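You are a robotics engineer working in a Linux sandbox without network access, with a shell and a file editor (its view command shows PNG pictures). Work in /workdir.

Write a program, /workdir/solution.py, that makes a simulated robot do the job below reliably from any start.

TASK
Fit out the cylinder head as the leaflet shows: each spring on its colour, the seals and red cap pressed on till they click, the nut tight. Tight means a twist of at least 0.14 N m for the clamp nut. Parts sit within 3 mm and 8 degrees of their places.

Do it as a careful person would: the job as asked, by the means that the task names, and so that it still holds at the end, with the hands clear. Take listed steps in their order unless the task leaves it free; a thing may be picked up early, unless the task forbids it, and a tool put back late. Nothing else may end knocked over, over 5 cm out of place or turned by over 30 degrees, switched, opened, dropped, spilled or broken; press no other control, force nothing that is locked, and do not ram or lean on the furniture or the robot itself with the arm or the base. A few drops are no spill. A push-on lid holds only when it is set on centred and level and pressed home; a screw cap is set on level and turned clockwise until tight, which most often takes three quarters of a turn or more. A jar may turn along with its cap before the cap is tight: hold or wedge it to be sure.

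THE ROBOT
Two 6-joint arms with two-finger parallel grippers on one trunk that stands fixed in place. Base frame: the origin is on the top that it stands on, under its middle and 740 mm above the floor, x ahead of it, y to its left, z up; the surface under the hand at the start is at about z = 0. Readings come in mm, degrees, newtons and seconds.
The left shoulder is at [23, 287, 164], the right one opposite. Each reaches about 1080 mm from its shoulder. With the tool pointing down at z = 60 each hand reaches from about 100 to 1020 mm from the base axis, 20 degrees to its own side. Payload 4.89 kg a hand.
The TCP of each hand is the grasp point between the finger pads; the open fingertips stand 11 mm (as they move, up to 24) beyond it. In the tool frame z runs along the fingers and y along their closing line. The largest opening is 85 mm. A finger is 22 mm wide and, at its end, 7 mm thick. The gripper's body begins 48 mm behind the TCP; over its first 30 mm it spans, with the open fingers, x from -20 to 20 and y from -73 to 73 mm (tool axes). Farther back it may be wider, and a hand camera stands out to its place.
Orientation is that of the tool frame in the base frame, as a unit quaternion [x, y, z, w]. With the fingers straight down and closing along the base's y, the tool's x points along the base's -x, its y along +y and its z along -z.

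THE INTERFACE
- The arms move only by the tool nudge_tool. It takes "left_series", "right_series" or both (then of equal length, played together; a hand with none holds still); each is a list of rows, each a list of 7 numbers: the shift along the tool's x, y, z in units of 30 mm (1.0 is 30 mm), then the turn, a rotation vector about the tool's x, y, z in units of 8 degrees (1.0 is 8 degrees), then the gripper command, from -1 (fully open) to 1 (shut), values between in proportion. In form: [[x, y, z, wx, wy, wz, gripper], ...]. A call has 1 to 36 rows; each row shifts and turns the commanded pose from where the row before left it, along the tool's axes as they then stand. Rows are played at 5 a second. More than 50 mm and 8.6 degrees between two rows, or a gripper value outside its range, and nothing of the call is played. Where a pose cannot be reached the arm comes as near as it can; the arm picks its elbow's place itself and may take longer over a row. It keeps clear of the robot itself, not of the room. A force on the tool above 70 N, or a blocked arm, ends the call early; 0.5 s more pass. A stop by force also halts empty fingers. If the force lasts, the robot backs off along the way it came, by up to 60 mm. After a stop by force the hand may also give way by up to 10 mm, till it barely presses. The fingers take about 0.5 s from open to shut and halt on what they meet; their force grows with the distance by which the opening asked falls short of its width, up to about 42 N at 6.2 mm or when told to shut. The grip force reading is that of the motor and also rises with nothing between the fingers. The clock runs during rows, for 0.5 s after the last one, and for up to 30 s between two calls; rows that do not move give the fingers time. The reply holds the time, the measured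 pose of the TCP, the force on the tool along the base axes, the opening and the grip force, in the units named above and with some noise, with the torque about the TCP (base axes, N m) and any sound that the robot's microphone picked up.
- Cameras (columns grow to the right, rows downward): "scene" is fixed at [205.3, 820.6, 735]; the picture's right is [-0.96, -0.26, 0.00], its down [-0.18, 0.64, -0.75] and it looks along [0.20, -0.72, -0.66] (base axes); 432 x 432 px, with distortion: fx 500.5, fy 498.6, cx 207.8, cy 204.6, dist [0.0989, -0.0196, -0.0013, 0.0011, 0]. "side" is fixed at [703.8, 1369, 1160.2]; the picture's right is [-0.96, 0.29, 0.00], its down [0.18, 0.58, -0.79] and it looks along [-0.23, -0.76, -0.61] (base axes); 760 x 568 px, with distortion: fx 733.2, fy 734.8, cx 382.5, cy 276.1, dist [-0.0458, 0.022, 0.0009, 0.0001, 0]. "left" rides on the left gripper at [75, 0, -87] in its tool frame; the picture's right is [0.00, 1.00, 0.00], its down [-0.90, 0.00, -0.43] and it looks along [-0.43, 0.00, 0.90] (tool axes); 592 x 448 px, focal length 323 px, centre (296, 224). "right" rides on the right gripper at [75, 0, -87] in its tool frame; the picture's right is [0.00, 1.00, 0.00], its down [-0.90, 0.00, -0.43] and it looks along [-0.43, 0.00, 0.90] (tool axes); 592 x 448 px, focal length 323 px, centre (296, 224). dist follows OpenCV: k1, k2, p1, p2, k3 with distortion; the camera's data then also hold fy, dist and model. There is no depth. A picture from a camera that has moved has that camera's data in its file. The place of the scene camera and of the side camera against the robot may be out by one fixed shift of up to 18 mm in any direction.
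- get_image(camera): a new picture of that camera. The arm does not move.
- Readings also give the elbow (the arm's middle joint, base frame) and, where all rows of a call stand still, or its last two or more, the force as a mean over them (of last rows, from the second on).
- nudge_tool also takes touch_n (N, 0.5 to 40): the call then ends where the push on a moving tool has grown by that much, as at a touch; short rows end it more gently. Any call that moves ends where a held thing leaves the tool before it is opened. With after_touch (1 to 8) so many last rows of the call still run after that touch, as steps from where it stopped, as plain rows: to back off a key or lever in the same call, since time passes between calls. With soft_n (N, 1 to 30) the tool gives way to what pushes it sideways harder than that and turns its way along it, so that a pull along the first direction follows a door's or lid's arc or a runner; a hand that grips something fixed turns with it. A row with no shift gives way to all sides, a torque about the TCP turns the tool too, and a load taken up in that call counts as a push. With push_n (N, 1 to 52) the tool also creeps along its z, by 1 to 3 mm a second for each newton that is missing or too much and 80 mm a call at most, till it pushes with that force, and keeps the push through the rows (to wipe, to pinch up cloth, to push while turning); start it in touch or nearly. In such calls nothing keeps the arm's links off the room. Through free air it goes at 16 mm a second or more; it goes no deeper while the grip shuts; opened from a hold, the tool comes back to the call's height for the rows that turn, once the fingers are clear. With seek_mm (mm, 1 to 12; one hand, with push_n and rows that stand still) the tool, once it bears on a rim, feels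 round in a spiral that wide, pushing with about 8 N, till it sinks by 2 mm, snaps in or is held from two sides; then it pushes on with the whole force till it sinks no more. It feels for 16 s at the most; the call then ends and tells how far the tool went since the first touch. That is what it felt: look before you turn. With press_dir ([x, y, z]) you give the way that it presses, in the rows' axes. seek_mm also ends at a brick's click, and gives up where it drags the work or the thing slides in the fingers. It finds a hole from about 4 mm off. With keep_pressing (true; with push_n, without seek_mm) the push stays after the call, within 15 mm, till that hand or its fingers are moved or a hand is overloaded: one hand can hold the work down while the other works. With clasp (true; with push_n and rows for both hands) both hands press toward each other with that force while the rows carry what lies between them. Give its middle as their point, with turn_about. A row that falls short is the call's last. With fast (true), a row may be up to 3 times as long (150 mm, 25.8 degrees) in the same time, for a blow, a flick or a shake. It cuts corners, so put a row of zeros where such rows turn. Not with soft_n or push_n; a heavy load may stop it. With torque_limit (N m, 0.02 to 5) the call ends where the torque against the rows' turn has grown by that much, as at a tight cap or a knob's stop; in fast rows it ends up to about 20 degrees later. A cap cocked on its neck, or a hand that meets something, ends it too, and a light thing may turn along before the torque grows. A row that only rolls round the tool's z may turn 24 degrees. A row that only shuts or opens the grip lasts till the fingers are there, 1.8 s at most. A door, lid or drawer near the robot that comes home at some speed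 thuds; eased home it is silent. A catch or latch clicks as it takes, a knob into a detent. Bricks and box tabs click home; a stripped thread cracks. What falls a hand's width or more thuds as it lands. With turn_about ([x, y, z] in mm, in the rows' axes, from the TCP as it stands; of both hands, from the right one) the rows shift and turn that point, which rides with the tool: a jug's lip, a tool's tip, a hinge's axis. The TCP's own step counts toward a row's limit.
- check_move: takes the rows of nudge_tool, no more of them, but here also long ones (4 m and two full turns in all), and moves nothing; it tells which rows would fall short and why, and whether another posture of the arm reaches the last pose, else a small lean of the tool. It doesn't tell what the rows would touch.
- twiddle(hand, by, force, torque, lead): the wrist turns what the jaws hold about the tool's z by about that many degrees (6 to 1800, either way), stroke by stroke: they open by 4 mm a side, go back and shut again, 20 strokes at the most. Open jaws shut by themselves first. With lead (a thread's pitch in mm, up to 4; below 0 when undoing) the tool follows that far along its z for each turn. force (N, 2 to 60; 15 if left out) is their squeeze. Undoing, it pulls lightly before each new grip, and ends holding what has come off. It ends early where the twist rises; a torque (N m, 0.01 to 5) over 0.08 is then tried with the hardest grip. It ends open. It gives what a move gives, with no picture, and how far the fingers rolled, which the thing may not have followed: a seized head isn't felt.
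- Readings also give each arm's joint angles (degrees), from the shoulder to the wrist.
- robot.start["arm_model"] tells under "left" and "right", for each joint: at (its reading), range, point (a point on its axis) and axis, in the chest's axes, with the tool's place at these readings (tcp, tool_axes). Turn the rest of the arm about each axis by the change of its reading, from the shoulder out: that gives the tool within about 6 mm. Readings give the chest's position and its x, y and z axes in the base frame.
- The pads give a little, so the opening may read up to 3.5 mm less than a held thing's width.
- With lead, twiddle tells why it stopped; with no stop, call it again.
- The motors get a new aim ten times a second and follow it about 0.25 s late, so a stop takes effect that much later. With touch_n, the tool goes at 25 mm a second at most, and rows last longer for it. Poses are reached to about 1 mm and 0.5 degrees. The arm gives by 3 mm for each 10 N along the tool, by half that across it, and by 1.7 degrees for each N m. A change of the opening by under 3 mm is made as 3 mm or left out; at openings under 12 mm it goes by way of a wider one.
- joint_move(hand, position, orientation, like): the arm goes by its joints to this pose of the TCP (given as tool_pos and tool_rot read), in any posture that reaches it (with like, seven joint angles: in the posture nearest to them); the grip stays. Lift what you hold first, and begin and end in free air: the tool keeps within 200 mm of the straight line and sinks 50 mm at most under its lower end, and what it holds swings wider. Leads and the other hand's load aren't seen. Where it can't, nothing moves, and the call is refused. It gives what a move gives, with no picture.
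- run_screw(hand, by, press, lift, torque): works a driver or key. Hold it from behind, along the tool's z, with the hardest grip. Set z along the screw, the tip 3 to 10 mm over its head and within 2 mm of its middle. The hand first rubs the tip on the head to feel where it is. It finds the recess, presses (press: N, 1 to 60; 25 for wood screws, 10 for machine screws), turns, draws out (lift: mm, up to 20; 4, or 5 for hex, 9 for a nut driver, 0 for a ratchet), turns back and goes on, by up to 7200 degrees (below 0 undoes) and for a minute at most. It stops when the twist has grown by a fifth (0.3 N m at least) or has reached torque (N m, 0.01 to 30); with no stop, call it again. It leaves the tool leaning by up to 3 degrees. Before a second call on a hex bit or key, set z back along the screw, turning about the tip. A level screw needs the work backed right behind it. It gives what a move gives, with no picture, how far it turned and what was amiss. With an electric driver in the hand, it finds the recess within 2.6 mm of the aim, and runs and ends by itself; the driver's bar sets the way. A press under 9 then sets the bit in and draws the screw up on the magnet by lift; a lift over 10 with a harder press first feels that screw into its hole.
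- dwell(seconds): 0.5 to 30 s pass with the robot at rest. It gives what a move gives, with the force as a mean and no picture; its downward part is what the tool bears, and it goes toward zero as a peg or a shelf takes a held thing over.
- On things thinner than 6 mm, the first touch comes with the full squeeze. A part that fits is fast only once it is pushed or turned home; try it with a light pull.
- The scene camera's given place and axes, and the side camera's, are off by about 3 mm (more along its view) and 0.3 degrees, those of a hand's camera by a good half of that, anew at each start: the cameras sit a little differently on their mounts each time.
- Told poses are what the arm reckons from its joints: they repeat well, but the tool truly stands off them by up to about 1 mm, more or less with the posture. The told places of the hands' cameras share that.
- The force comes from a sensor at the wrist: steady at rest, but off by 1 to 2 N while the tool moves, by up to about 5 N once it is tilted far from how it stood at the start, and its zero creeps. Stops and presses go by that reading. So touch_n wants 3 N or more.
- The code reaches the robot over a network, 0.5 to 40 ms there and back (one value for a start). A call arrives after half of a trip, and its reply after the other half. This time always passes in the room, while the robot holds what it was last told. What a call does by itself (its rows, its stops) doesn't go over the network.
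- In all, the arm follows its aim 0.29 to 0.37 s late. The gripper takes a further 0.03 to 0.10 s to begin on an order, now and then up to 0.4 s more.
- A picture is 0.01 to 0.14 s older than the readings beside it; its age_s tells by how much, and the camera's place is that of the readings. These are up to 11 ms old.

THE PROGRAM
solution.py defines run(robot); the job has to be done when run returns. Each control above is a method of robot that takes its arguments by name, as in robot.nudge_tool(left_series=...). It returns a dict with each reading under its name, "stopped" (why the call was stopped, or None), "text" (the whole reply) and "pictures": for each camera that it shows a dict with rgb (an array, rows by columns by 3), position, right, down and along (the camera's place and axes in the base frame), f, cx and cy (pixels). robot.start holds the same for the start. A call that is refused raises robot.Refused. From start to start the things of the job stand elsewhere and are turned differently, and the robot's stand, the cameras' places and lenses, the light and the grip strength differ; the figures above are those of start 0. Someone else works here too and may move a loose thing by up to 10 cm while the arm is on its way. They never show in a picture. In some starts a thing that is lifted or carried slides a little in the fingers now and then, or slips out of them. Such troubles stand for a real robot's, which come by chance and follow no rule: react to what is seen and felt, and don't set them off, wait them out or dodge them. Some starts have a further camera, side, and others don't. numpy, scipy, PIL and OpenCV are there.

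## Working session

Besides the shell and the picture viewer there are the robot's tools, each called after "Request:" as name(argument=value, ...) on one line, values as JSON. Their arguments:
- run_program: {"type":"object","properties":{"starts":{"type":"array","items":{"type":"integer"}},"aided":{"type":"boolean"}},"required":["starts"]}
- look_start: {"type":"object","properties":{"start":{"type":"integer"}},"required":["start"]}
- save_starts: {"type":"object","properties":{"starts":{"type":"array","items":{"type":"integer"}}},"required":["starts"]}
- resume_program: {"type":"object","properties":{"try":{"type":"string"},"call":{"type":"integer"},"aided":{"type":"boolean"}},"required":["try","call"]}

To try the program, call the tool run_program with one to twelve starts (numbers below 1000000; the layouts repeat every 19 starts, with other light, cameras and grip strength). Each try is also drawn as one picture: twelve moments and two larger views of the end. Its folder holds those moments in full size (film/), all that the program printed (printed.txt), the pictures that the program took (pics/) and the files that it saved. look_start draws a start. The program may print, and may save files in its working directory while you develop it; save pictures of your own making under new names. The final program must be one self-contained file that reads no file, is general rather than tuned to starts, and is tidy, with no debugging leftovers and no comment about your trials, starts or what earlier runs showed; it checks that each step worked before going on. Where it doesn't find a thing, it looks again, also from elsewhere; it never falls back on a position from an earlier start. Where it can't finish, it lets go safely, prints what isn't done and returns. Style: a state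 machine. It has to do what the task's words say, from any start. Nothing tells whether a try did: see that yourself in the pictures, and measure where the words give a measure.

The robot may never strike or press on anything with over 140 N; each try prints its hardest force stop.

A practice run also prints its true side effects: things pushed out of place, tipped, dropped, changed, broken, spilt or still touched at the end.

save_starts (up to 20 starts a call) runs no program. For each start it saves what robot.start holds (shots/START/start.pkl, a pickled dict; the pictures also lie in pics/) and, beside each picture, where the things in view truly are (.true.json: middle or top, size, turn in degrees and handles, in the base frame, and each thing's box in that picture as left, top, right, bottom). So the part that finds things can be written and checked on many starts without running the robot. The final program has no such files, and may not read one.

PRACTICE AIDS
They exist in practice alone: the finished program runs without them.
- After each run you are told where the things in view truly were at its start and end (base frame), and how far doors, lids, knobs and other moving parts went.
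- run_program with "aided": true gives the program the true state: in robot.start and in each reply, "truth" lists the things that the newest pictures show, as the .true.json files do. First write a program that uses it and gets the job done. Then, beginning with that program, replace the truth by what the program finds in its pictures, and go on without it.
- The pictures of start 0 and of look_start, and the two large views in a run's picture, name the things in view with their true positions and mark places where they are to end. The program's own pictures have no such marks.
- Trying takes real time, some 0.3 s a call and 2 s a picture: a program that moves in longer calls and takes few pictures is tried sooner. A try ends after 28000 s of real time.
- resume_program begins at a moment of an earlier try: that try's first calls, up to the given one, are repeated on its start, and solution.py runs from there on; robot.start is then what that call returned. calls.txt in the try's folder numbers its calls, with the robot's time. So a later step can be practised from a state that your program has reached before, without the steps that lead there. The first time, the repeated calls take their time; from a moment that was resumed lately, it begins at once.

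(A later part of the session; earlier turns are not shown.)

```bash
cd /workdir && wc -l src/*.py && cat src/a*.py src/b*.py
```

```text
   68 src/a_geom.py
  108 src/b_model.py
  386 src/c_see.py
  181 src/d_hand.py
  175 src/e_bench.py
  197 src/f_plan.py
  502 src/g_job.py
 1617 total
import contextlib
import itertools
from collections import namedtuple
from functools import cached_property

import cv2
import numpy as np
from scipy.ndimage import gaussian_filter1d
from scipy.optimize import least_squares
from scipy.signal import correlate
from scipy.spatial.transform import Rotation

# ---------------------------------------------------------------- geometry

DOWN = np.diag([-1.0, 1.0, -1.0])
UP = np.array([0.0, 0.0, 1.0])


def wrap(angle, period=360.0):
    return (angle + period / 2) % period - period / 2


def unit(angle):
    return np.stack([np.cos(np.radians(angle)), np.sin(np.radians(angle))], -1)


def bearing(v):
    return float(np.degrees(np.arctan2(v[1], v[0])))


def turned(xy, angle):
    c, s = unit(angle)
    return np.asarray(xy, float) @ np.array([[c, s], [-s, c]])


def distance(a, b):
    return float(np.hypot(a[0] - b[0], a[1] - b[1]))


def on_level(xy, z):
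    xy = np.asarray(xy, float)
    return np.concatenate([xy, np.broadcast_to(z, xy.shape[:-1])[..., None]], -1)


def placed(local, place):
    """Points given in a thing's own axes, for the thing at place = (x, y, yaw)."""
    return place[:2] + turned(local, place[2])


def pose(xy, z, yaw, pitch=0.0):
    """A hand pose. At yaw 0 the camera looks ahead; pitch swings the fingers that way."""
    return np.array([xy[0], xy[1], z, yaw, pitch], float)


def axes(at):
    return Rotation.from_euler("ZY", [at[3], -at[4]], degrees=True).as_matrix() @ DOWN


def raised(at, dz):
    return at + [0, 0, dz, 0, 0]


def at_height(at, z):
    return np.r_[at[:2], z, at[3:]]


def backed(at, length):
    return at - np.r_[length * axes(at)[:, 2], 0, 0]

# ---------------------------------------------------------------- the parts

# A circular edge of a flat face; side is 1 where the face lies inside it, -1 for a hole.
Rim = namedtuple("Rim", "x y z radius side")
# A round piece of a part, standing at x along the part from height low to height high.
Drum = namedtuple("Drum", "radius low high paint bore x flats", defaults=(0, 0, False))
# The fingers close on a part at the height pinch_z, where it has this width; rests are its stable tilts.
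Kind = namedtuple("Kind", "name colour height width pinch_z rests drums top_rims")

UPRIGHT, LYING, INVERTED = 0, 90, 180

# Paints as red, green and blue, in multiples of the mat's.
GREEN, RED, BLUE, YELLOW = (0.55, 1.1, 0.68), (2.1, 0.38, 0.48), (0.55, 0.6, 1.3), (1.8, 1.15, 0.4)
STEEL, IRON, BLACK, DARK = (2.0, 1.6, 1.75), (0.85, 0.65, 0.73), (0.55, 0.43, 0.5), (0.25, 0.25, 0.25)
ORANGE, DULL_RED, DARK_RED = (2.4, 1.2, 0.7), (1.2, 0.22, 0.28), (0.8, 0.15, 0.2)

SPRING_RIMS = [Rim(0, 0, 44, 15.7, 1), Rim(0, 0, 44, 11.5, -1)]
BLUE_SPRING = Kind("blue spring", "blue", 44, 31, 27, (UPRIGHT, LYING),
                   [Drum(15.6, 0, 44, BLUE, 11.5)], SPRING_RIMS)
YELLOW_SPRING = Kind("yellow spring", "yellow", 44, 31, 27, (UPRIGHT, LYING),
                     [Drum(15.6, 0, 44, YELLOW, 11.5)], SPRING_RIMS)
SEAL = Kind("seal", "green", 15, 17, 7.5, (UPRIGHT, LYING + 4, INVERTED),
            [Drum(8.3, 0, 8.7, GREEN, 6.3), Drum(7, 8.7, 10, DARK), Drum(7.5, 11, 13, STEEL),
             Drum(7.1, 10, 15, GREEN, 4.6)], [Rim(0, 0, 15, 4.6, -1)])
SPRINGS = (BLUE_SPRING, YELLOW_SPRING)
RETAINER = Kind("retainer", "grey", 11, 31.5, 8, (UPRIGHT, LYING, INVERTED),
                [Drum(15.3, 6, 11, IRON, 5.9), Drum(15.8, 6.2, 10.8, DARK), Drum(10.4, 0, 6, IRON, 5.9), Drum(11, 0.2, 6, DARK)],
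                [Rim(0, 0, 11, 16.1, 1), Rim(0, 0, 11, 5.9, -1)])
INJECTOR = Kind("injector", "grey", 144, 14, 113, (LYING - 3,),
                [Drum(2.7, 0, 18, STEEL), Drum(9, 18, 91, BLACK), Drum(9.1, 47, 50.5, ORANGE),
                 Drum(13, 91, 100, STEEL), Drum(7, 100, 132, BLACK), Drum(5.5, 132, 144, STEEL)],
                [Rim(0, 0, 144, 5.5, 1)])
CLAMP = Kind("clamp", "grey", 10, 17.5, 7.5, (UPRIGHT,),
             [Drum(13, 0, 10, IRON, 8.25, 31), Drum(11.3, 0, 10, IRON, 6.25, -31)]
             + [Drum(8.5, 0, 10, IRON, 0, x) for x in range(-15, 16, 6)],
             [Rim(31, 0, 10, 8.25, -1), Rim(-31, 0, 10, 6.25, -1)])
NUT = Kind("nut", "grey", 13, 17, 8.5, (UPRIGHT, LYING + 8, INVERTED),
           [Drum(10.5, 0, 2, STEEL, 5.1), Drum(9.2, 2, 13, STEEL, 5.1, flats=True)], [Rim(0, 0, 13, 5.1, -1)])
CAP = Kind("cap", "red", 17, 18, 9, (UPRIGHT, LYING, INVERTED),
           [Drum(9, 0, 16.8, RED), Drum(8.3, 0, 17, RED), Drum(8.98, 16.7, 16.9, DARK_RED),
            Drum(9.05, 12.8, 13.3, DULL_RED), Drum(8.9, -0.1, 0, RED, 6.3)], [Rim(0, 0, 17, 8.7, 1)])
HOLDER = Kind("holder", "pale blue", 48, 48, 0, (UPRIGHT,), [Drum(24, 0, 20, BLUE), Drum(16, 20, 48, BLUE)], [])
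KINDS = [SEAL, BLUE_SPRING, YELLOW_SPRING, RETAINER, INJECTOR, CLAMP, NUT, CAP, HOLDER]
HOLDER_FLOOR_Z = 4


def drum_circles(kind):
    """For each drum of a part, points on its two end circles, in the part's own axes."""
    circle = unit(np.arange(0, 360, 20))
    return np.array([np.vstack([on_level((drum.x, 0) + drum.radius * circle, z) for z in (drum.low, drum.high)])
                     for drum in kind.drums])


class Part(namedtuple("Part", "kind place tilt level quality", defaults=(UPRIGHT, 0.0, 1.0))):
    """A part at rest on the given level: place holds the x, y of its middle and its yaw."""

    @property
    def lying(self):
        return self.tilt not in (UPRIGHT, INVERTED)

    @property
    def stray(self):
        """Whether it is neither flat on the mat nor in the holder."""
        return self.level not in (0, HOLDER_FLOOR_Z)

    @cached_property
    def axes(self):
        return Rotation.from_euler("ZY", [self.place[2], self.tilt], degrees=True).as_matrix()

    @cached_property
    def foot(self):
        lowest = (drum_circles(self.kind) @ self.axes[2]).min()
        return np.r_[self.place[:2] - self.axes[:2, 2] * self.kind.height / 2, self.level - lowest]

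    @property
    def middle(self):
        return self.points(UP * self.kind.height / 2)

    def points(self, own):
        return self.foot + np.asarray(own, float) @ self.axes.T


# The cylinder head, in its own axes: the stud lies behind the injector bore, the blue rings left.
DECK_Z, DECK_HALF_SIZE, DECK_RIM_Z = 60.5, 76, 65
BLUE_VALVES = [(32, 35), (-32, 35)]
YELLOW_VALVES = [(32, -35), (-32, -35)]
VALVES = BLUE_VALVES + YELLOW_VALVES
BOLT_HOLES = [Rim(x, y, 68.7, 7.1, -1) for x in (-68, 68) for y in (-68, 68)]
HEAD_RIMS = BOLT_HOLES + [Rim(x, y, DECK_Z, 20.7, 1) for x, y in VALVES]
HEAD_HALF_SIZE = np.array([83, 89])
STUD = (-62, 0)
# What stands on the deck of the bare head, as upright cylinders: x, y, radius, top.
HEAD_POSTS = ([(*valve, 8.5, 106) for valve in VALVES] + [(hole.x, hole.y, 11, 69) for hole in BOLT_HOLES]
              + [(0, 0, 13, 81), (*STUD, 9, 136)])
INJECTOR_SEAT_Z = 10

# The heights of a part's foot where it meets its guide, where it comes to rest by itself, and where
# it is home; straddle is the opening at which the fingertips bear on its top.
Step = namedtuple("Step", "kind spot entry_z rest_z home_z straddle")
STEPS = ([Step(SEAL, valve, 106, 70.3, 69, None) for valve in VALVES]
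         + [Step(BLUE_SPRING, valve, 106, 60, 60, 21) for valve in BLUE_VALVES]
         + [Step(YELLOW_SPRING, valve, 106, 60, 60, 21) for valve in YELLOW_VALVES]
         + [Step(RETAINER, valve, 106, 98, 98, 16) for valve in VALVES]
         + [Step(INJECTOR, (0, 0), 81, INJECTOR_SEAT_Z, INJECTOR_SEAT_Z, 0),
            Step(CLAMP, (-31, 0), 154, 110, 110, 0),
            Step(NUT, STUD, 136, 129, 120, 13),
            Step(CAP, (0, 0), 154, 143.3, 142, 0)])
```

```bash
cd /workdir && cat src/c*.py
```

```text
# ---------------------------------------------------------------- seeing

# Colours as log(red / green) and log(blue / green), counted from those of the bench mat.
COLOURS = {"mat": (0, 0), "grey": (0.21, 0.09), "yellow": (0.4, -0.7), "blue": (-0.12, 0.5),
           "pale blue": (0, 0.28), "green": (-0.22, -0.2), "red": (1.0, 0.08)}
VOXEL = 3.0


def log_colours(rgb, blur=0.8):
    logs = np.log(cv2.GaussianBlur(rgb.astype(np.float32), (0, 0), blur) + 8)
    return np.dstack([logs[..., 0] - logs[..., 1], logs[..., 2] - logs[..., 1], logs.mean(2)])


def commonest_colour(pictures):
    """The colour of the mat, which fills most of the pictures of the bench."""
    colours = np.vstack([log_colours(rgb)[:260:4, ::4].reshape(-1, 3) for rgb in pictures])
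    counts, reds, blues = np.histogram2d(colours[:, 0], colours[:, 1], 80, [[-0.8, 0.8]] * 2)
    red, blue = np.unravel_index(cv2.GaussianBlur(counts, (0, 0), 1.5).argmax(), counts.shape)
    near = np.hypot(colours[:, 0] - reds[red], colours[:, 1] - blues[blue]) < 0.08
    return np.median(colours[near], 0)


def sample(image, pixels):
    flat = np.asarray(pixels, np.float32).reshape(-1, pixels.shape[-2], 2)
    values = cv2.remap(image, flat, None, cv2.INTER_LINEAR, borderMode=cv2.BORDER_REPLICATE)
    return values.reshape(pixels.shape[:-1] + image.shape[2:])


def disc(radius):
    return cv2.getStructuringElement(cv2.MORPH_ELLIPSE, (2 * radius + 1,) * 2)


class Camera:
    """What is learnt about a hand's camera: where it sits, and how the mat looks to it."""

    def __init__(self, picture, tcp):
        self.mount = np.r_[(picture["position"] - tcp) @ View.told_axes(picture), 0, 0, 0]
        self.mat = None


class View:
    """One picture of a hand's camera; fingers holds points on the two fingers."""

    def __init__(self, picture, tcp, camera, fingers):
        self.rgb = picture["rgb"].astype(np.float32)
        self.size = np.array(self.rgb.shape[1::-1])
        self.focal, self.middle = picture["f"], np.array([picture["cx"], picture["cy"]]) - 0.5
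        self.told, self.tcp, self.camera, self.fingers = self.told_axes(picture), tcp, camera, fingers

    @staticmethod
    def told_axes(picture):
        columns = np.array([picture["right"], picture["down"], picture["along"]]).T
        return Rotation.from_matrix(columns).as_matrix()

    @property
    def eye(self):
        return self.tcp + self.told @ self.camera.mount[:3]

    @property
    def axes(self):
        return self.told @ Rotation.from_rotvec(self.camera.mount[3:], degrees=True).as_matrix()

    def pixel(self, points):
        local = (points - self.eye) @ self.axes
        return local[..., :2] / np.maximum(local[..., 2:], 1) * self.focal + self.middle

    def ground(self, pixels, z):
        """Where the rays through these pixels meet the level z."""
        flat = (np.asarray(pixels) - self.middle) / self.focal
        rays = np.concatenate([flat, np.ones_like(flat[..., :1])], -1) @ self.axes.T
        eye = self.eye
        return eye[:2] + rays[..., :2] * ((eye[2] - z) / np.maximum(-rays[..., 2], 0.05))[..., None]

    def holds(self, pixels, margin=2):
        return ((pixels >= margin) & (pixels <= self.size - 1 - margin)).all(-1)

    @cached_property
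    def colours(self):
        return log_colours(self.rgb) - self.camera.mat.astype(np.float32)

    @cached_property
    def greyness(self):
        grey = np.array(COLOURS["grey"], np.float32)
        return self.colours[..., :2] @ grey / (grey @ grey)

    @cached_property
    def masks(self):
        centres = np.array(list(COLOURS.values()), np.float32)
        nearest = ((self.colours[..., None, :2] - centres) ** 2).sum(-1).argmin(-1)
        masks = {name: nearest == index for index, name in enumerate(COLOURS)}
        plain = (masks["mat"] | masks["grey"])
        masks["mat"] = plain & (self.greyness < 0.7) & (self.colours[..., 2] > -0.9)
        masks["grey"] = plain & ~masks["mat"]
        masks = {name: mask.astype(np.uint8) for name, mask in masks.items()}
        for finger in self.fingers:
            cv2.fillConvexPoly(masks["mat"], cv2.convexHull(self.pixel(finger).astype(np.int32)), 0)
        return masks

    def likeness(self, kind):
        """The mask of all that has the colour of this kind of part."""
        mask = self.masks[kind.colour]
        if kind.colour == "grey":
            light = self.colours[..., 2]
            return mask & (light < np.median(light[self.masks["mat"] > 0]) + 0.1)
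        return mask


def trace_rims(view, rims, place, span):
    """For spokes across each rim, the pixel where the colour leaves that of the face."""
    spokes = unit(np.arange(0, 360, 10))
    steps = np.linspace(-span - 0.5, span + 0.5, 41)
    owners, pixels = [], []
    for index, rim in enumerate(rims):
        def ring(radii):
            xy = placed(rim[:2], place) + spokes[:, None] * np.reshape(radii, (-1, 1))
            return view.pixel(on_level(xy, rim.z))

        lines = ring(rim.radius + rim.side * steps)
        face = np.median(sample(view.rgb, ring(rim.radius - rim.side * 1.6))[:, 0], 0)
        contrast = np.linalg.norm(sample(view.rgb, lines) - face, axis=-1)
        blur = 0.45 / np.linalg.norm(lines[:, 1] - lines[:, 0], axis=-1).mean()
        slope = gaussian_filter1d(contrast, blur, order=1, mode="nearest")
        slope = np.maximum(slope, 0) / np.sqrt(contrast + 30)
        best = slope.argmax(1)
        for spoke in np.flatnonzero((best > 1) & (best < len(steps) - 2)):
            at = best[spoke]
            before, after = contrast[spoke, :at].min(), contrast[spoke, at:].max()
            if after - before > 10 and before < 0.6 * after and view.holds(lines[spoke]).all():
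                owners.append(index)
                pixels.append(lines[spoke, at])
    return np.array(owners, int), np.reshape(pixels, (-1, 2))


def fit_rims(views, rims, guesses, spans, calibrate=False):
    """Refines a thing's place on its rims, from one guess for each view.

    Gives the place and the share of the rims seen there. With calibrate, the camera's mount is
    fitted too.
    """
    table, camera = np.array(rims, float), views[0].camera
    place, first_mount = guesses[0], camera.mount
    state = np.r_[place, 0.0, first_mount if calibrate else []]
    for span in spans:
        traces = [trace_rims(view, rims, guess, span) for view, guess in zip(views, guesses)]
        if sum(len(owners) for owners, _ in traces) < 10:
            return state[:3], 0.0

        def misses(trial):
            if calibrate:
                camera.mount = trial[4:]
            centres, radii = placed(table[:, :2], trial), table[:, 3] + trial[3] * table[:, 4]
            return np.concatenate([
                np.linalg.norm(view.ground(pixels, table[owners, 2]) - centres[owners], axis=1)
                - radii[owners] for view, (owners, pixels) in zip(views, traces)])

        def with_priors(trial):
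            drift = (trial[4:] - first_mount) * np.repeat([0.3, 5.0], 3) if calibrate else []
            bounded = span / 4 * np.arctan(misses(trial) * 4 / span)
            return np.r_[bounded, 0.01 * (trial[2] - place[2]), 0.5 * trial[3], drift]

        state = least_squares(with_priors, state).x
        seen = np.sum(np.abs(misses(state)) < 0.5)
        guesses = [state[:3]] * len(views)
    return state[:3], seen / (36 * len(rims) * len(views))


def find_head(view):
    """The head's rough place in a picture, by its coloured rings and its bolt holes."""
    step = 2.0
    xs, ys = (np.arange(-330, 331, step) + middle for middle in view.ground(view.middle, DECK_Z))
    grid = np.stack(np.meshgrid(xs, ys), -1)

    def plan(image, z):
        pixels = view.pixel(on_level(grid, z))
        return sample(image.astype(np.float32), pixels) * view.holds(pixels)

    def mean_between(image, inner, outer):
        radii = np.hypot(*np.mgrid[-14:15, -14:15]) * step
        kernel = ((radii >= inner) & (radii <= outer)).astype(np.float32)
        return cv2.filter2D(image, -1, kernel / kernel.sum())

    metal = view.masks["grey"] & (view.colours[..., 2] > -0.25)
    deck, rim = plan(metal, DECK_Z), plan(metal, BOLT_HOLES[0].z)
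    around = mean_between(deck, 23, 27)
    blue = mean_between(plan(view.masks["blue"] | view.masks["pale blue"], DECK_Z), 17, 20.5)
    yellow = mean_between(plan(view.masks["yellow"], DECK_Z), 17, 20.5)
    hole = mean_between(rim, 8, 11) * mean_between(1 - rim, 0, 4.5)
    marks = ([(blue * around, xy) for xy in BLUE_VALVES] + [(hole, at[:2]) for at in BOLT_HOLES]
             + [(yellow * around, xy) for xy in YELLOW_VALVES])
    best = (0.0, np.r_[grid[0, 0], 0])
    for yaw in np.arange(-180, 180, 2.5):
        score = sum(np.roll(image, -np.round(turned(xy, yaw)[::-1] / step).astype(int), (0, 1))
                    for image, xy in marks) / len(marks)
        if score.max() > best[0]:
            best = (score.max(), np.r_[grid.reshape(-1, 2)[score.argmax()], yaw])
    return best


def outline(view, part, corner, shape):
    """The mask that a part covers in a window of the picture."""
    mask = np.zeros(shape, np.uint8)
    for pixels in view.pixel(part.points(drum_circles(part.kind))):
        hull = cv2.convexHull(np.round((pixels - corner) * 16).astype(np.int32))
        cv2.fillConvexPoly(mask, hull, 1, shift=4)
    return mask


def match_blob(view, kind, tilt, blob, corner):
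    """Places a part so that it covers the blob; its quality tells how well it does."""
    def spread_of(mask):
        return view.ground(np.argwhere(mask)[:, ::-1] + corner, middle_z)

    middle_z = Part(kind, np.zeros(3), tilt).middle[2]
    spread = spread_of(blob)
    part = Part(kind, np.r_[spread.mean(0), bearing(np.linalg.eigh(np.cov(spread.T))[1][:, 1])], tilt)
    mask = outline(view, part, corner, blob.shape)
    if mask.any():
        part = part._replace(place=part.place + np.r_[spread.mean(0) - spread_of(mask).mean(0), 0])
        mask = outline(view, part, corner, blob.shape)
    return part._replace(quality=(mask & blob).sum() / (mask | blob).sum())


def blobs(view):
    """Each patch of one colour on the mat: colour, mask, its window, brightness, share of mat around it."""
    masks = view.masks
    grey = masks["grey"] & ~cv2.dilate(masks["red"] | masks["yellow"], disc(3))
    solid_grey = grey & ((view.greyness > 0.85) | (view.colours[..., 2] < -0.9))
    layers = [("green", cv2.morphologyEx(masks["green"], cv2.MORPH_CLOSE, disc(2))),
              ("yellow", masks["yellow"]), ("red", masks["red"]),
              ("blue", masks["blue"] | masks["pale blue"]),
              ("grey", cv2.morphologyEx(grey, cv2.MORPH_OPEN, disc(1))),
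              ("grey", cv2.morphologyEx(solid_grey, cv2.MORPH_CLOSE, disc(1)))]
    for colour, layer in layers:
        contours, nesting = cv2.findContours(layer, cv2.RETR_CCOMP, cv2.CHAIN_APPROX_NONE)
        for contour, links in zip(contours, nesting[0] if contours else []):
            points = contour[:, 0]
            if links[3] >= 0 or not 40 < cv2.contourArea(contour) < 15000:
                continue
            if not view.holds(points).all():
                continue
            corner = np.maximum(points.min(0) - 15, 0)
            window = tuple(slice(low, high + 16) for low, high in zip(corner, points.max(0)))[::-1]
            blob = np.zeros_like(layer[window])
            cv2.fillPoly(blob, [(points if colour == "grey" else cv2.convexHull(points)) - corner], 1)
            fringe = cv2.dilate(blob, disc(6)) > cv2.dilate(blob, disc(3))
            clear = masks["mat"][window][fringe].mean()
            if clear < 0.2:
                continue
            _, blueness, light = view.colours[window][blob > 0].T
            pale = colour == "blue" and np.percentile(blueness, 65) < 0.42
            yield "pale blue" if pale else colour, blob, corner, np.percentile(light, [4, 65]).tolist(), clear


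def render(part, eye, targets):
    """The colours, in multiples of the mat's, of the rays from the eye to the targets; NaN off the part."""
    rays = (targets - eye) @ part.axes
    rays /= np.linalg.norm(rays, axis=-1, keepdims=True)
    nearest, colours = np.full(rays.shape[:-1], np.inf), np.full(rays.shape, np.nan)
    across = (rays[..., :2] ** 2).sum(-1) + 1e-9
    for drum in part.kind.drums:
        start = (eye - part.foot) @ part.axes - (drum.x, 0, 0)
        middle = -rays[..., :2] @ start[:2] / across
        squared = middle ** 2 - (start[:2] @ start[:2] - drum.radius ** 2) / across
        half = np.sqrt(np.maximum(squared, 0))
        ends = [(z - start[2]) / (rays[..., 2] + 1e-9) for z in (drum.low, drum.high)]
        entry = np.maximum(middle - half, np.minimum(*ends))
        hit = entry < np.minimum(np.minimum(middle + half, np.maximum(*ends)), nearest)
        ray, on_side = rays[hit], (entry == middle - half)[hit]
        spoke = (start + entry[hit, None] * ray)[:, :2]
        outward = spoke / drum.radius
        if drum.flats:
            outward = unit(60 * np.round(np.degrees(np.arctan2(spoke[:, 1], spoke[:, 0])) / 60))
        normal = np.where(on_side[:, None], on_level(outward, 0.0), -np.sign(ray) * UP)
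        if drum.paint is STEEL:
            mirrored = ray - 2 * (ray * normal).sum(1, keepdims=True) * normal
            shine = np.clip(2 * mirrored @ part.axes[2] - 0.4, 0, 1)[:, None]
            colour = shine * drum.paint + (1 - shine) * 0.65
        else:
            colour = np.outer(0.5 + 0.5 * np.maximum(normal @ part.axes[2], -0.2), drum.paint)
        colour[np.hypot(*spoke.T) < drum.bore] *= 0.25
        nearest[hit], colours[hit] = entry[hit], colour
    return colours


def match_part(view, part, span):
    """Moves a part by up to span to where it looks most like the picture; its quality tells how much."""
    cell = (np.abs(drum_circles(part.kind) - UP * part.kind.height / 2).max() * 1.2 + 7) / 36
    margin = int(span / cell) + 1
    offsets = cell * np.arange(-36 - margin, 37 + margin)
    grid = part.middle + on_level(np.stack(np.meshgrid(offsets, offsets), -1), 0.0)
    drawn = render(part, view.eye, grid[margin:-margin, margin:-margin])
    shadow = cv2.GaussianBlur(np.isfinite(drawn).astype(np.float32), (0, 0), 3 / cell)
    drawn = np.where(np.isfinite(drawn), drawn, 1 - 0.5 * shadow)
    drawn = log_colours(100 * drawn, 1.2 * np.linalg.norm(view.eye - part.middle) / view.focal / cell)
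    seen, near = sample(view.colours, view.pixel(grid)), (shadow[..., 0] > 0.04).astype(np.uint8)
    weights = np.float32([1.5, 1.5, 1])
    details = [image[..., 2] - cv2.GaussianBlur(image[..., 2], (0, 0), 2.5) for image in (seen, drawn)]
    scores = cv2.matchTemplate(seen * weights, drawn * weights, cv2.TM_CCOEFF_NORMED, mask=near)
    if part.kind not in SPRINGS:
        scores = (scores + cv2.matchTemplate(*details, cv2.TM_CCOEFF_NORMED, mask=near)) / 2
    scores = cv2.resize(np.nan_to_num(scores, posinf=0), None, fx=5, fy=5, interpolation=cv2.INTER_CUBIC)
    _, quality, _, peak = cv2.minMaxLoc(scores)
    shift = cell * ((np.array(peak) - 2) / 5 - margin)
    return part._replace(place=part.place + np.r_[shift, 0], quality=quality)


def recognise(view, guess, span):
    """Finds how a part rests near the guess: the tilt and place in which it looks most like the picture."""
    def best_turn(part, turns, span):
        return max((match_part(view, part._replace(place=part.place + (0, 0, turn)), span) for turn in turns),
                   key=lambda fit: fit.quality + 0.007 * guess.lying * unit(fit.place[2] - guess.place[2])[0])

    def fit(part):
        if part.lying or part.kind is CLAMP:
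            part = best_turn(part, range(0, 360, 15), span)
            for step in (6, 3, 1.5):
                part = best_turn(part, (-step, 0, step), 2)
            return part
        return match_part(view, match_part(view, part, span), 2)

    return max((fit(guess._replace(tilt=tilt)) for tilt in guess.kind.rests), key=lambda part: part.quality)


def fill_space(kind, voxels, space):
    """Places and turns a part so that its body takes in most of what a grid of voxels holds."""
    reach = int(np.linalg.norm(drum_circles(kind) - UP * kind.height / 2, axis=-1).max() / VOXEL) + 1
    offsets = VOXEL * np.moveaxis(np.mgrid[(slice(-reach, reach + 1),) * 3], 0, -1)
    fits = []
    for tilt in range(0, 180, 15):
        count = 12 if kind is CLAMP else max(1, round(18 * np.sin(np.radians(tilt))))
        for yaw in np.linspace(0, 360, count, endpoint=False):
            part = Part(kind, np.array([0, 0, yaw]), tilt)
            x, y, z = np.moveaxis(offsets @ part.axes + UP * kind.height / 2, -1, 0)
            body = np.any([(np.hypot(x - drum.x, y) < drum.radius) & (z >= drum.low) & (z < drum.high)
                           for drum in kind.drums], 0)
            filled = correlate(np.float32(space), np.float32(body / body.sum()), "same", "fft")
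            middle = voxels.reshape(-1, 3)[filled.argmax()]
            fits.append(Part(kind, np.r_[middle[:2], yaw], tilt, max(middle[2] - part.middle[2], 0.1), filled.max()))
    return max(fits, key=lambda part: part.quality)


def spot_parts(view, missing=None):
    """The parts on the mat in a picture, roughly placed. Each doubtful patch is tried for a missing kind."""
    parts = []
    for colour, blob, corner, (dark, light), clear in blobs(view):
        kinds = [kind for kind in KINDS if kind.colour == colour]
        if colour == "grey":
            kinds = [CLAMP] + [RETAINER, INJECTOR] * (light < 0.1) + [NUT] * (light > -0.15 and light - dark > 0.35)
        best = max((match_blob(view, kind, tilt, blob, corner) for kind in kinds for tilt in kind.rests[:2]),
                   key=lambda part: part.quality - 0.1 * part.lying)
        if clear > 0.55 and best.quality > (0.45 if best.kind is NUT else 0.6):
            parts.append(best)
        elif missing and missing.colour == colour:
            rough = match_blob(view, missing, missing.rests[0], blob, corner)
            if rough.quality > 0.15:
                found = recognise(view, rough, 10 + missing.height / 5)
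                parts += [found._replace(quality=found.quality - 0.2)] * (found.quality > 0.55)
    parts.sort(key=lambda part: -part.quality)
    return [part for index, part in enumerate(parts)
            if all(distance(part.place, other.place) > 12 for other in parts[:index])]


def measure_part(view, guess):
    """An upright part placed exactly by the rims of its top, or None if they are not seen near the guess."""
    kind = guess.kind
    rims = [rim._replace(z=rim.z + guess.level) for rim in kind.top_rims]
    flips = (0, 180) if kind is CLAMP else (0,)
    for shift in [(0, 0), (3, 0), (-3, 0), (0, 3), (0, -3)]:
        starts = [guess.place + (*shift, flip) for flip in flips]
        place, share = max((fit_rims([view], rims, [start], (2.5, 1.5, 1)) for start in starts),
                           key=lambda fit: fit[1])
        if share > (0.7 if kind is CLAMP else 0.55):
            if kind is not CLAMP:
                place[2] = flats_angle(view, place, rims[0].z) if kind is NUT else guess.place[2]
            return Part(kind, place, level=guess.level)
    return None


def flats_angle(view, place, z):
    """The direction of a corner of the nut, which is also that of a pair of flats."""
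    angles = np.arange(0, 360, 5)
    face, edge = (sample(view.rgb, view.pixel(on_level(place[:2] + radius * unit(angles), z)))
                  for radius in (7, 9.2))
    contrast = np.linalg.norm(edge - np.median(face, 0), axis=1)
    return bearing(-contrast @ unit(6 * angles)) / 6
```

```bash
cd /workdir && cat src/d*.py src/e*.py
```

```text
# ---------------------------------------------------------------- the hands

OPEN = 85.0
FINGER_HALF_WIDTH = 11.0
WRIST_BEHIND_TCP, WRIST_LINK, WRIST_OFFSET, WRIST_RADIUS = 242.0, 100.0, 134.0, 62.0
GIVE_PER_NEWTON = 0.4
MOST_ROWS, TURN_PER_ROW = 34, 7.5


class Setback(Exception):
    """A step did not work out."""


class NoWay(Setback):
    """The arm can't get to a pose; it has not moved."""


def tip_length(opening):
    """How far the fingertips stand beyond the TCP."""
    return np.interp(opening, [13, 29.5, 38.2, 51.2, 68.2, 85.3], [24.4, 23.7, 22.7, 20.8, 16.7, 10.9])


def gripper_points(opening):
    """Points on the gripper's skin, in tool axes."""
    tip, half = tip_length(opening), opening / 2
    slabs = [(tip, 11, half, half + 7), (tip - 7, 11, half, half + 13), (tip - 25, 11, half, half + 13),
             (tip - 42, 14, half, half + 32), (-48, 20, 0, 73), (-75, 20, 0, 73), (-100, 38, 0, 38)]
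    points = [(x, side * y, z) for z, depth, inner, outer in slabs for x in (-depth, 0, depth)
              for y in np.linspace(inner, outer, 2 + int((outer - inner) / 18)) for side in (-1, 1)]
    points += [(x, y, z) for x, z in ((-55, -85), (50, -85), (65, -85), (80, -85), (95, -75))
               for y in (-25, -12, 0, 12, 25)]
    points += [(*45 * unit(angle), -170) for angle in range(0, 360, 45)]
    return np.array(points, float)


def pieces(path):
    """A path cut into pieces that each fit into one call."""
    return [path[first:first + MOST_ROWS] for first in range(0, len(path), MOST_ROWS)]


class Hand:
    def __init__(self, robot, side):
        self.robot, self.side, self.reply = robot, side, robot.start
        self.sign = 1 if side == "left" else -1
        self.base = np.array(robot.start["arm_model"][side]["point"][0][:2])
        self.camera = Camera(robot.start["pictures"][side], self.position)
        self.width = OPEN
        self.clicked = False

    def read(self, name):
        return np.array(self.reply[f"{self.side}_{name}"], float)

    @property
    def position(self):
        return self.read("tool_pos")

    @property
    def frame(self):
        return Rotation.from_quat(self.read("tool_rot")).as_matrix()

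    @property
    def at(self):
        frame, position = self.frame, self.position
        yaw = bearing(frame[:, 1]) - 90
        return pose(position, position[2], yaw, bearing((-frame[2, 2], frame[:2, 2] @ unit(yaw))))

    def wrist(self, at):
        """Where the wrist stands over the bench at this pose, from the arm's base."""
        return (at[:3] - WRIST_BEHIND_TCP * axes(at)[:, 2])[:2] - self.base

    def heading(self, at):
        """The yaw at which the last joint is in the middle of its range."""
        wrist = self.wrist(at)
        return bearing(wrist) + self.sign * np.degrees(np.arcsin(min(1, WRIST_OFFSET / np.hypot(*wrist))))

    def wrist_joints(self, at):
        """The middles of the three wrist joints at this pose."""
        tool, across = axes(at)[:, 2], np.r_[unit(self.heading(at) + 90), 0]
        outer, link = at[:3] - WRIST_BEHIND_TCP * tool, np.cross(across, tool)
        middle = outer + WRIST_LINK * link / max(np.linalg.norm(link), 0.01)
        return np.array([outer, middle, middle + self.sign * WRIST_OFFSET * across])

    def unwound(self, at):
        """The same pose, its yaw counted so that turning to it keeps the last joint within its range."""
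        heading = self.heading(at)
        return np.r_[at[:3], heading + wrap(at[3] - heading), at[4]]

    def line(self, goal, step):
        """Poses on a straight line from where the hand is."""
        first, last = self.unwound(self.at), self.unwound(goal)
        change = last - first
        count = int(np.ceil(max(1, np.linalg.norm(change[:3]) / step, np.hypot(*change[3:]) / TURN_PER_ROW)))
        return list(np.linspace(first, last, count + 1)[1:])

    def route(self, start, goal, step=40.0, turn=TURN_PER_ROW):
        """Poses on an arc round the arm's base."""
        first, last = (np.r_[distance(at, self.base), bearing(at[:2] - self.base), self.unwound(at)[2:]]
                       for at in (start, goal))
        change = last - first
        length = np.linalg.norm([change[0], np.radians(change[1]) * max(first[0], last[0]), change[2]])
        count = int(np.ceil(max(1, length / step, np.hypot(*change[3:]) / turn)))
        return [pose(self.base + radius * unit(angle), *rest)
                for radius, angle, *rest in np.linspace(first, last, count + 1)[1:]]

    def drawn_in(self, at, radius):
        """This pose, moved towards the arm's base till it is no farther from it than radius."""
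        return np.r_[self.base + (at[:2] - self.base) * min(1, radius / distance(at, self.base)), at[2:]]

    def rows(self, path):
        position, frame, rows = self.position, self.frame, []
        for at in path:
            turn = Rotation.from_matrix(frame.T @ axes(at)).as_rotvec(degrees=True)
            rows.append(np.r_[(at[:3] - position) @ frame / 30, turn / 8, 1 - 2 * self.width / OPEN].tolist())
            position, frame = at[:3], axes(at)
        return rows

    def still_rows(self, count):
        return [[0.0] * 6 + [float(1 - 2 * self.width / OPEN)]] * count

    def send(self, rows, **options):
        self.reply = self.robot.nudge_tool(**{f"{self.side}_series": rows}, **options)
        self.clicked |= any(word in str(self.reply.get("heard")) for word in ("snap", "click"))
        return self.reply["stopped"]

    def reaches(self, path):
        sparse = path[::-(1 + len(path) // MOST_ROWS)][::-1]
        reply = self.robot.check_move(**{f"{self.side}_series": self.rows(sparse)})
        return "fall short" not in reply["text"]

    def follow(self, path):
        """Moves through free air."""
        for piece in pieces(path):
            if self.send(self.rows(piece) + self.still_rows(1)):
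                raise Setback(self.reply["stopped"].split(";")[0])
        if 1.5 < np.linalg.norm(self.position - path[-1][:3]) < 25:
            self.send(self.rows(self.line(path[-1], 30)) + self.still_rows(1))
        if np.linalg.norm(self.position - path[-1][:3]) > 5:
            raise Setback(f"the {self.side} arm fell short of its goal")

    def slide(self, goal, step=30.0):
        """Moves through free air in a straight line."""
        self.follow(self.line(goal, step))

    def settle(self, goal, tolerance=0.25):
        for _ in range(5):
            if np.linalg.norm(self.position - goal[:3]) < tolerance:
                break
            self.slide(goal)

    def feel(self, goal, force):
        """Moves slowly in a straight line till the goal or a touch; tells whether it touched."""
        return any(self.send(self.rows(piece), touch_n=force) for piece in pieces(self.line(goal, 5.0)))

    def push(self, force, **options):
        """Presses along the tool, then eases off till it barely touches."""
        self.send(self.still_rows(4), push_n=force, **options)
        dbg("   pushed", force, self.read("wrist_force"), self.position, self.read("opening"))
        for _ in range(4):
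            load = -self.read("wrist_force") @ self.frame[:, 2]
            if load > 4:
                self.send(self.rows([backed(self.at, GIVE_PER_NEWTON * load)]) + self.still_rows(1))

    def twist(self):
        """The mean torque about the vertical while the hand rests."""
        torques = []
        for _ in range(4):
            self.send(self.still_rows(1))
            torques.append(self.read("ft_torque")[2])
        return np.mean(torques)

    def grip(self, width):
        self.width = min(float(width), OPEN)
        self.send(self.still_rows(3))

    def look(self):
        picture = self.robot.get_image(camera=self.side)["pictures"][self.side]
        skin = gripper_points(self.read("opening"))
        fingers = [self.position + skin[(side * skin[:, 1] > 0) & (skin[:, 2] > -40)] @ self.frame.T
                   for side in (-1, 1)]
        return View(picture, self.position, self.camera, fingers)

# ---------------------------------------------------------------- the map of the bench

CELL = 5.0
CELLS = np.stack(np.meshgrid(np.arange(-150, 950, CELL), np.arange(-850, 850, CELL)), -1)
TALL_Z = 275.0
STRAY_RANGE = 160.0
# The robot's own mast as upright cylinders: its foot, its bracket, and its pole, which leans back.
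MAST = ([(-10, 0, 55, 45)] + [(x, 0, 32, 103) for x in range(-45, 36, 20)]
        + [(-0.18 * z, 0, 25, z + 50) for z in range(100, 800, 100)])


def part_columns(parts):
    """Upright cylinders (x, y, radius, top) that enclose these parts."""
    return [(x, y, max(drum.radius, z / 12), z + part.lying * drum.radius)
            for part in parts for drum in part.kind.drums
            for own_z in np.linspace(drum.low, drum.high, 2 + part.lying * int(drum.high - drum.low) // 8)
            for x, y, z in part.points([(drum.x, 0, own_z)]) if part.lying or own_z == drum.high]


def column_gaps(points, columns):
    columns = np.reshape(columns, (-1, 4))
    aside = np.linalg.norm(points[:, None, :2] - columns[:, :2], axis=-1) - columns[:, 2]
    return np.maximum(aside, points[:, 2:] - columns[:, 3]).min(1, initial=1000.0)


def mast_gaps(points):
    return column_gaps(points, MAST)


def overlap(*pair):
    """Whether two parts take up the same room, and so are one thing seen twice."""
    return distance(pair[0].place, pair[1].place) < 15 or any(
        column_gaps(on_level([one.place[:2]], 0.0), part_columns([other]))[0] < 0 for one, other in (pair, pair[::-1]))


class Bench:
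    """The loose parts, the head and what is fitted to it, the injector's holder, and where the mat is bare."""

    def __init__(self, bases):
        self.bases, self.parts, self.head, self.holder = bases, [], None, None
        self.posts = list(HEAD_POSTS)
        self.ruled_out = []
        self.bare = np.zeros(CELLS.shape[:2], bool)
        self.robot_zone = (CELLS[..., 0] < 110) | np.any(
            [np.linalg.norm(CELLS - base, axis=-1) < 210 for base in bases], 0)
        self.tall_gap = np.zeros(CELLS.shape[:2], np.float32)

    def of_kind(self, kind):
        return [part for part in self.parts if part.kind is kind]

    def expect_injector(self):
        if self.holder:
            self.put(Part(INJECTOR, self.holder.place, level=HOLDER_FLOOR_Z))

    def note_fitted(self, step):
        self.posts += part_columns([Part(step.kind, np.r_[step.spot, 0], level=step.home_z)])

    def head_gaps(self, points):
        """How far points are from the head's sides, its rim and what stands on it."""
        local = on_level(turned(points[:, :2] - self.head[:2], -self.head[2]), points[:, 2])
        inside = DECK_HALF_SIZE - np.abs(local[:, :2]).max(1)
        walls = np.c_[np.abs(local[:, :2]) - HEAD_HALF_SIZE, np.minimum(inside, local[:, 2] - DECK_Z + 10),
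                      local[:, 2] - DECK_RIM_Z].max(1)
        return np.minimum(walls, column_gaps(local, self.posts))

    def fixture_gaps(self, points):
        """How far points are from the head and from the holder."""
        injector = [part for part in self.parts if part.level == HOLDER_FLOOR_Z]
        columns = part_columns([self.holder] + injector if self.holder else [])
        return np.minimum(self.head_gaps(points), column_gaps(points, columns))

    def obstacles(self, but=None):
        """Gives a function that tells how far points are from everything on the bench, but for one part."""
        things = self.parts + [self.holder] * bool(self.holder)
        columns = np.reshape(part_columns(
            thing for thing in things
            if not (but and thing.kind is but.kind and distance(thing.place, but.place) < 15)), (-1, 4))

        def gaps(points):
            aside = sample(self.tall_gap, (points[:, :2] - CELLS[0, 0]) / CELL)
            tall = np.maximum(aside + np.minimum(0.35 * points[:, 2], 40), points[:, 2] - TALL_Z)
            return np.min([column_gaps(points, columns), self.head_gaps(points), mast_gaps(points), tall], 0)

        return gaps

    def in_sight(self, view, xy):
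        spot = on_level(xy, 8.0)
        ray = spot + np.linspace(0, 1, 100)[:, None] * (view.eye - spot)
        return (min(self.fixture_gaps(ray).min(), mast_gaps(ray).min()) > 1
                and 80 < min(distance(xy, base) for base in self.bases) < 850)

    def note_mat(self, views):
        """Whatever is large, is not the head and hides the mat from every view counts as tall."""
        for view in views:
            pixels = view.pixel(on_level(CELLS, 0.0))
            self.bare |= view.holds(pixels) & (sample(view.masks["mat"], pixels) > 0)
        known = self.fixture_gaps(on_level(CELLS, 0.0).reshape(-1, 3)) < 0
        near_known = cv2.dilate(known.reshape(self.bare.shape).astype(np.uint8), disc(3)) > 0
        covered = ~(self.bare | near_known | self.robot_zone)
        tall = cv2.morphologyEx(covered.astype(np.uint8), cv2.MORPH_OPEN, np.ones((11, 11), np.uint8))
        self.tall_gap = CELL * cv2.distanceTransform(1 - tall, cv2.DIST_L2, 5)

    def note_parts(self, view, missing=None):
        """Brings the list of loose parts up to date, and gives those that this view shows."""
        self.parts = [part for part in self.parts if not self.has_left(view, part)]
        shown = []
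        for part in spot_parts(view, missing):
            if part.kind is HOLDER:
                if not self.holder or distance(self.holder.place, part.place) > 15:
                    self.holder = part
                continue
            ruled_out = part.kind is missing and any(overlap(part, other) for other in self.ruled_out)
            if ruled_out or not self.in_sight(view, part.place[:2]):
                continue
            slant = distance(view.eye, part.place) / view.eye[2]
            part = part._replace(quality=part.quality - 0.2 * slant - view.eye[2] / 2000)
            rivals = [other for other in self.parts if overlap(other, part)]
            if all((part.kind is missing, part.quality) > (other.kind is missing, other.quality) for other in rivals):
                self.put(part)
            shown.append(part)
        return shown

    def known_columns(self):
        """All that is known to stand on the bench or on the head, as x, y, radius, top and bottom."""
        posts = [(*placed(post[:2], self.head), *post[2:], DECK_Z) for post in self.posts]
        return posts + [(*column, 0) for column in MAST + part_columns(self.parts + [self.holder] * bool(self.holder))]

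    def over_head(self, xy):
        return (np.abs(turned(xy - self.head[:2], -self.head[2])) < HEAD_HALF_SIZE).all(-1)

    def unexplained(self, view):
        """The mask of a picture without the fingers, the head's sides and the things that are known."""
        def cover(points, value):
            cv2.fillConvexPoly(mask, cv2.convexHull(np.round(view.pixel(points)).astype(np.int32)), value)

        mask, circle = np.ones(view.rgb.shape[:2], np.uint8), unit(np.arange(0, 360, 20))
        corners = placed(HEAD_HALF_SIZE * list(itertools.product((-1, 1), repeat=2)), self.head)
        cover(np.vstack([on_level(corners, z) for z in (0.0, DECK_Z)]), 0)
        cover(on_level(corners, DECK_Z), 1)
        for x, y, radius, *levels in self.known_columns():
            cover(np.vstack([on_level((x, y) + (radius + 1) * circle, z) for z in levels]), 0)
        for finger in view.fingers:
            cover(finger, 0)
        return mask

    def find_stray(self, views, kind, centre):
        """The pose, however odd, in which a part best fills the space that has its colour in all the views."""
        span = np.arange(-STRAY_RANGE, STRAY_RANGE, VOXEL)
        voxels = np.stack(np.meshgrid(centre[0] + span, centre[1] + span, span + STRAY_RANGE + VOXEL / 2,
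                                      indexing="ij"), -1)[:, :, :int(180 / VOXEL)]
        xy, z = voxels[..., :2], voxels[..., 2]
        votes, voters = 0.0, 0.5
        for view in views:
            pixels = view.pixel(voxels)
            hidden = (z < DECK_Z) & self.over_head(view.ground(pixels, DECK_Z))
            seen = view.holds(pixels) * sample(self.unexplained(view), pixels) * ~hidden
            votes, voters = votes + seen * sample(view.likeness(kind), pixels), voters + seen
        floor = DECK_Z * self.over_head(xy[:, :, :1])
        for x, y, radius, top, _ in self.known_columns():
            floor = np.maximum(floor, top * (np.linalg.norm(xy[:, :, :1] - (x, y), axis=-1) < radius))
        return fill_space(kind, voxels, np.where(z < floor, 0, votes / voters) ** 2)

    def has_left(self, view, part):
        ring = part.place[:2] + 0.7 * part.kind.width / 2 * unit(np.arange(0, 360, 30))
        pixels = view.pixel(on_level(ring, 8.0))
        return (not part.level and view.holds(pixels, 10).all() and sample(view.masks["mat"], pixels).all()
                and self.in_sight(view, part.place[:2]))

    def put(self, part):
        self.forget(part)
        self.parts.append(part)

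    def forget(self, part):
        self.parts = [other for other in self.parts if not overlap(other, part)]
```

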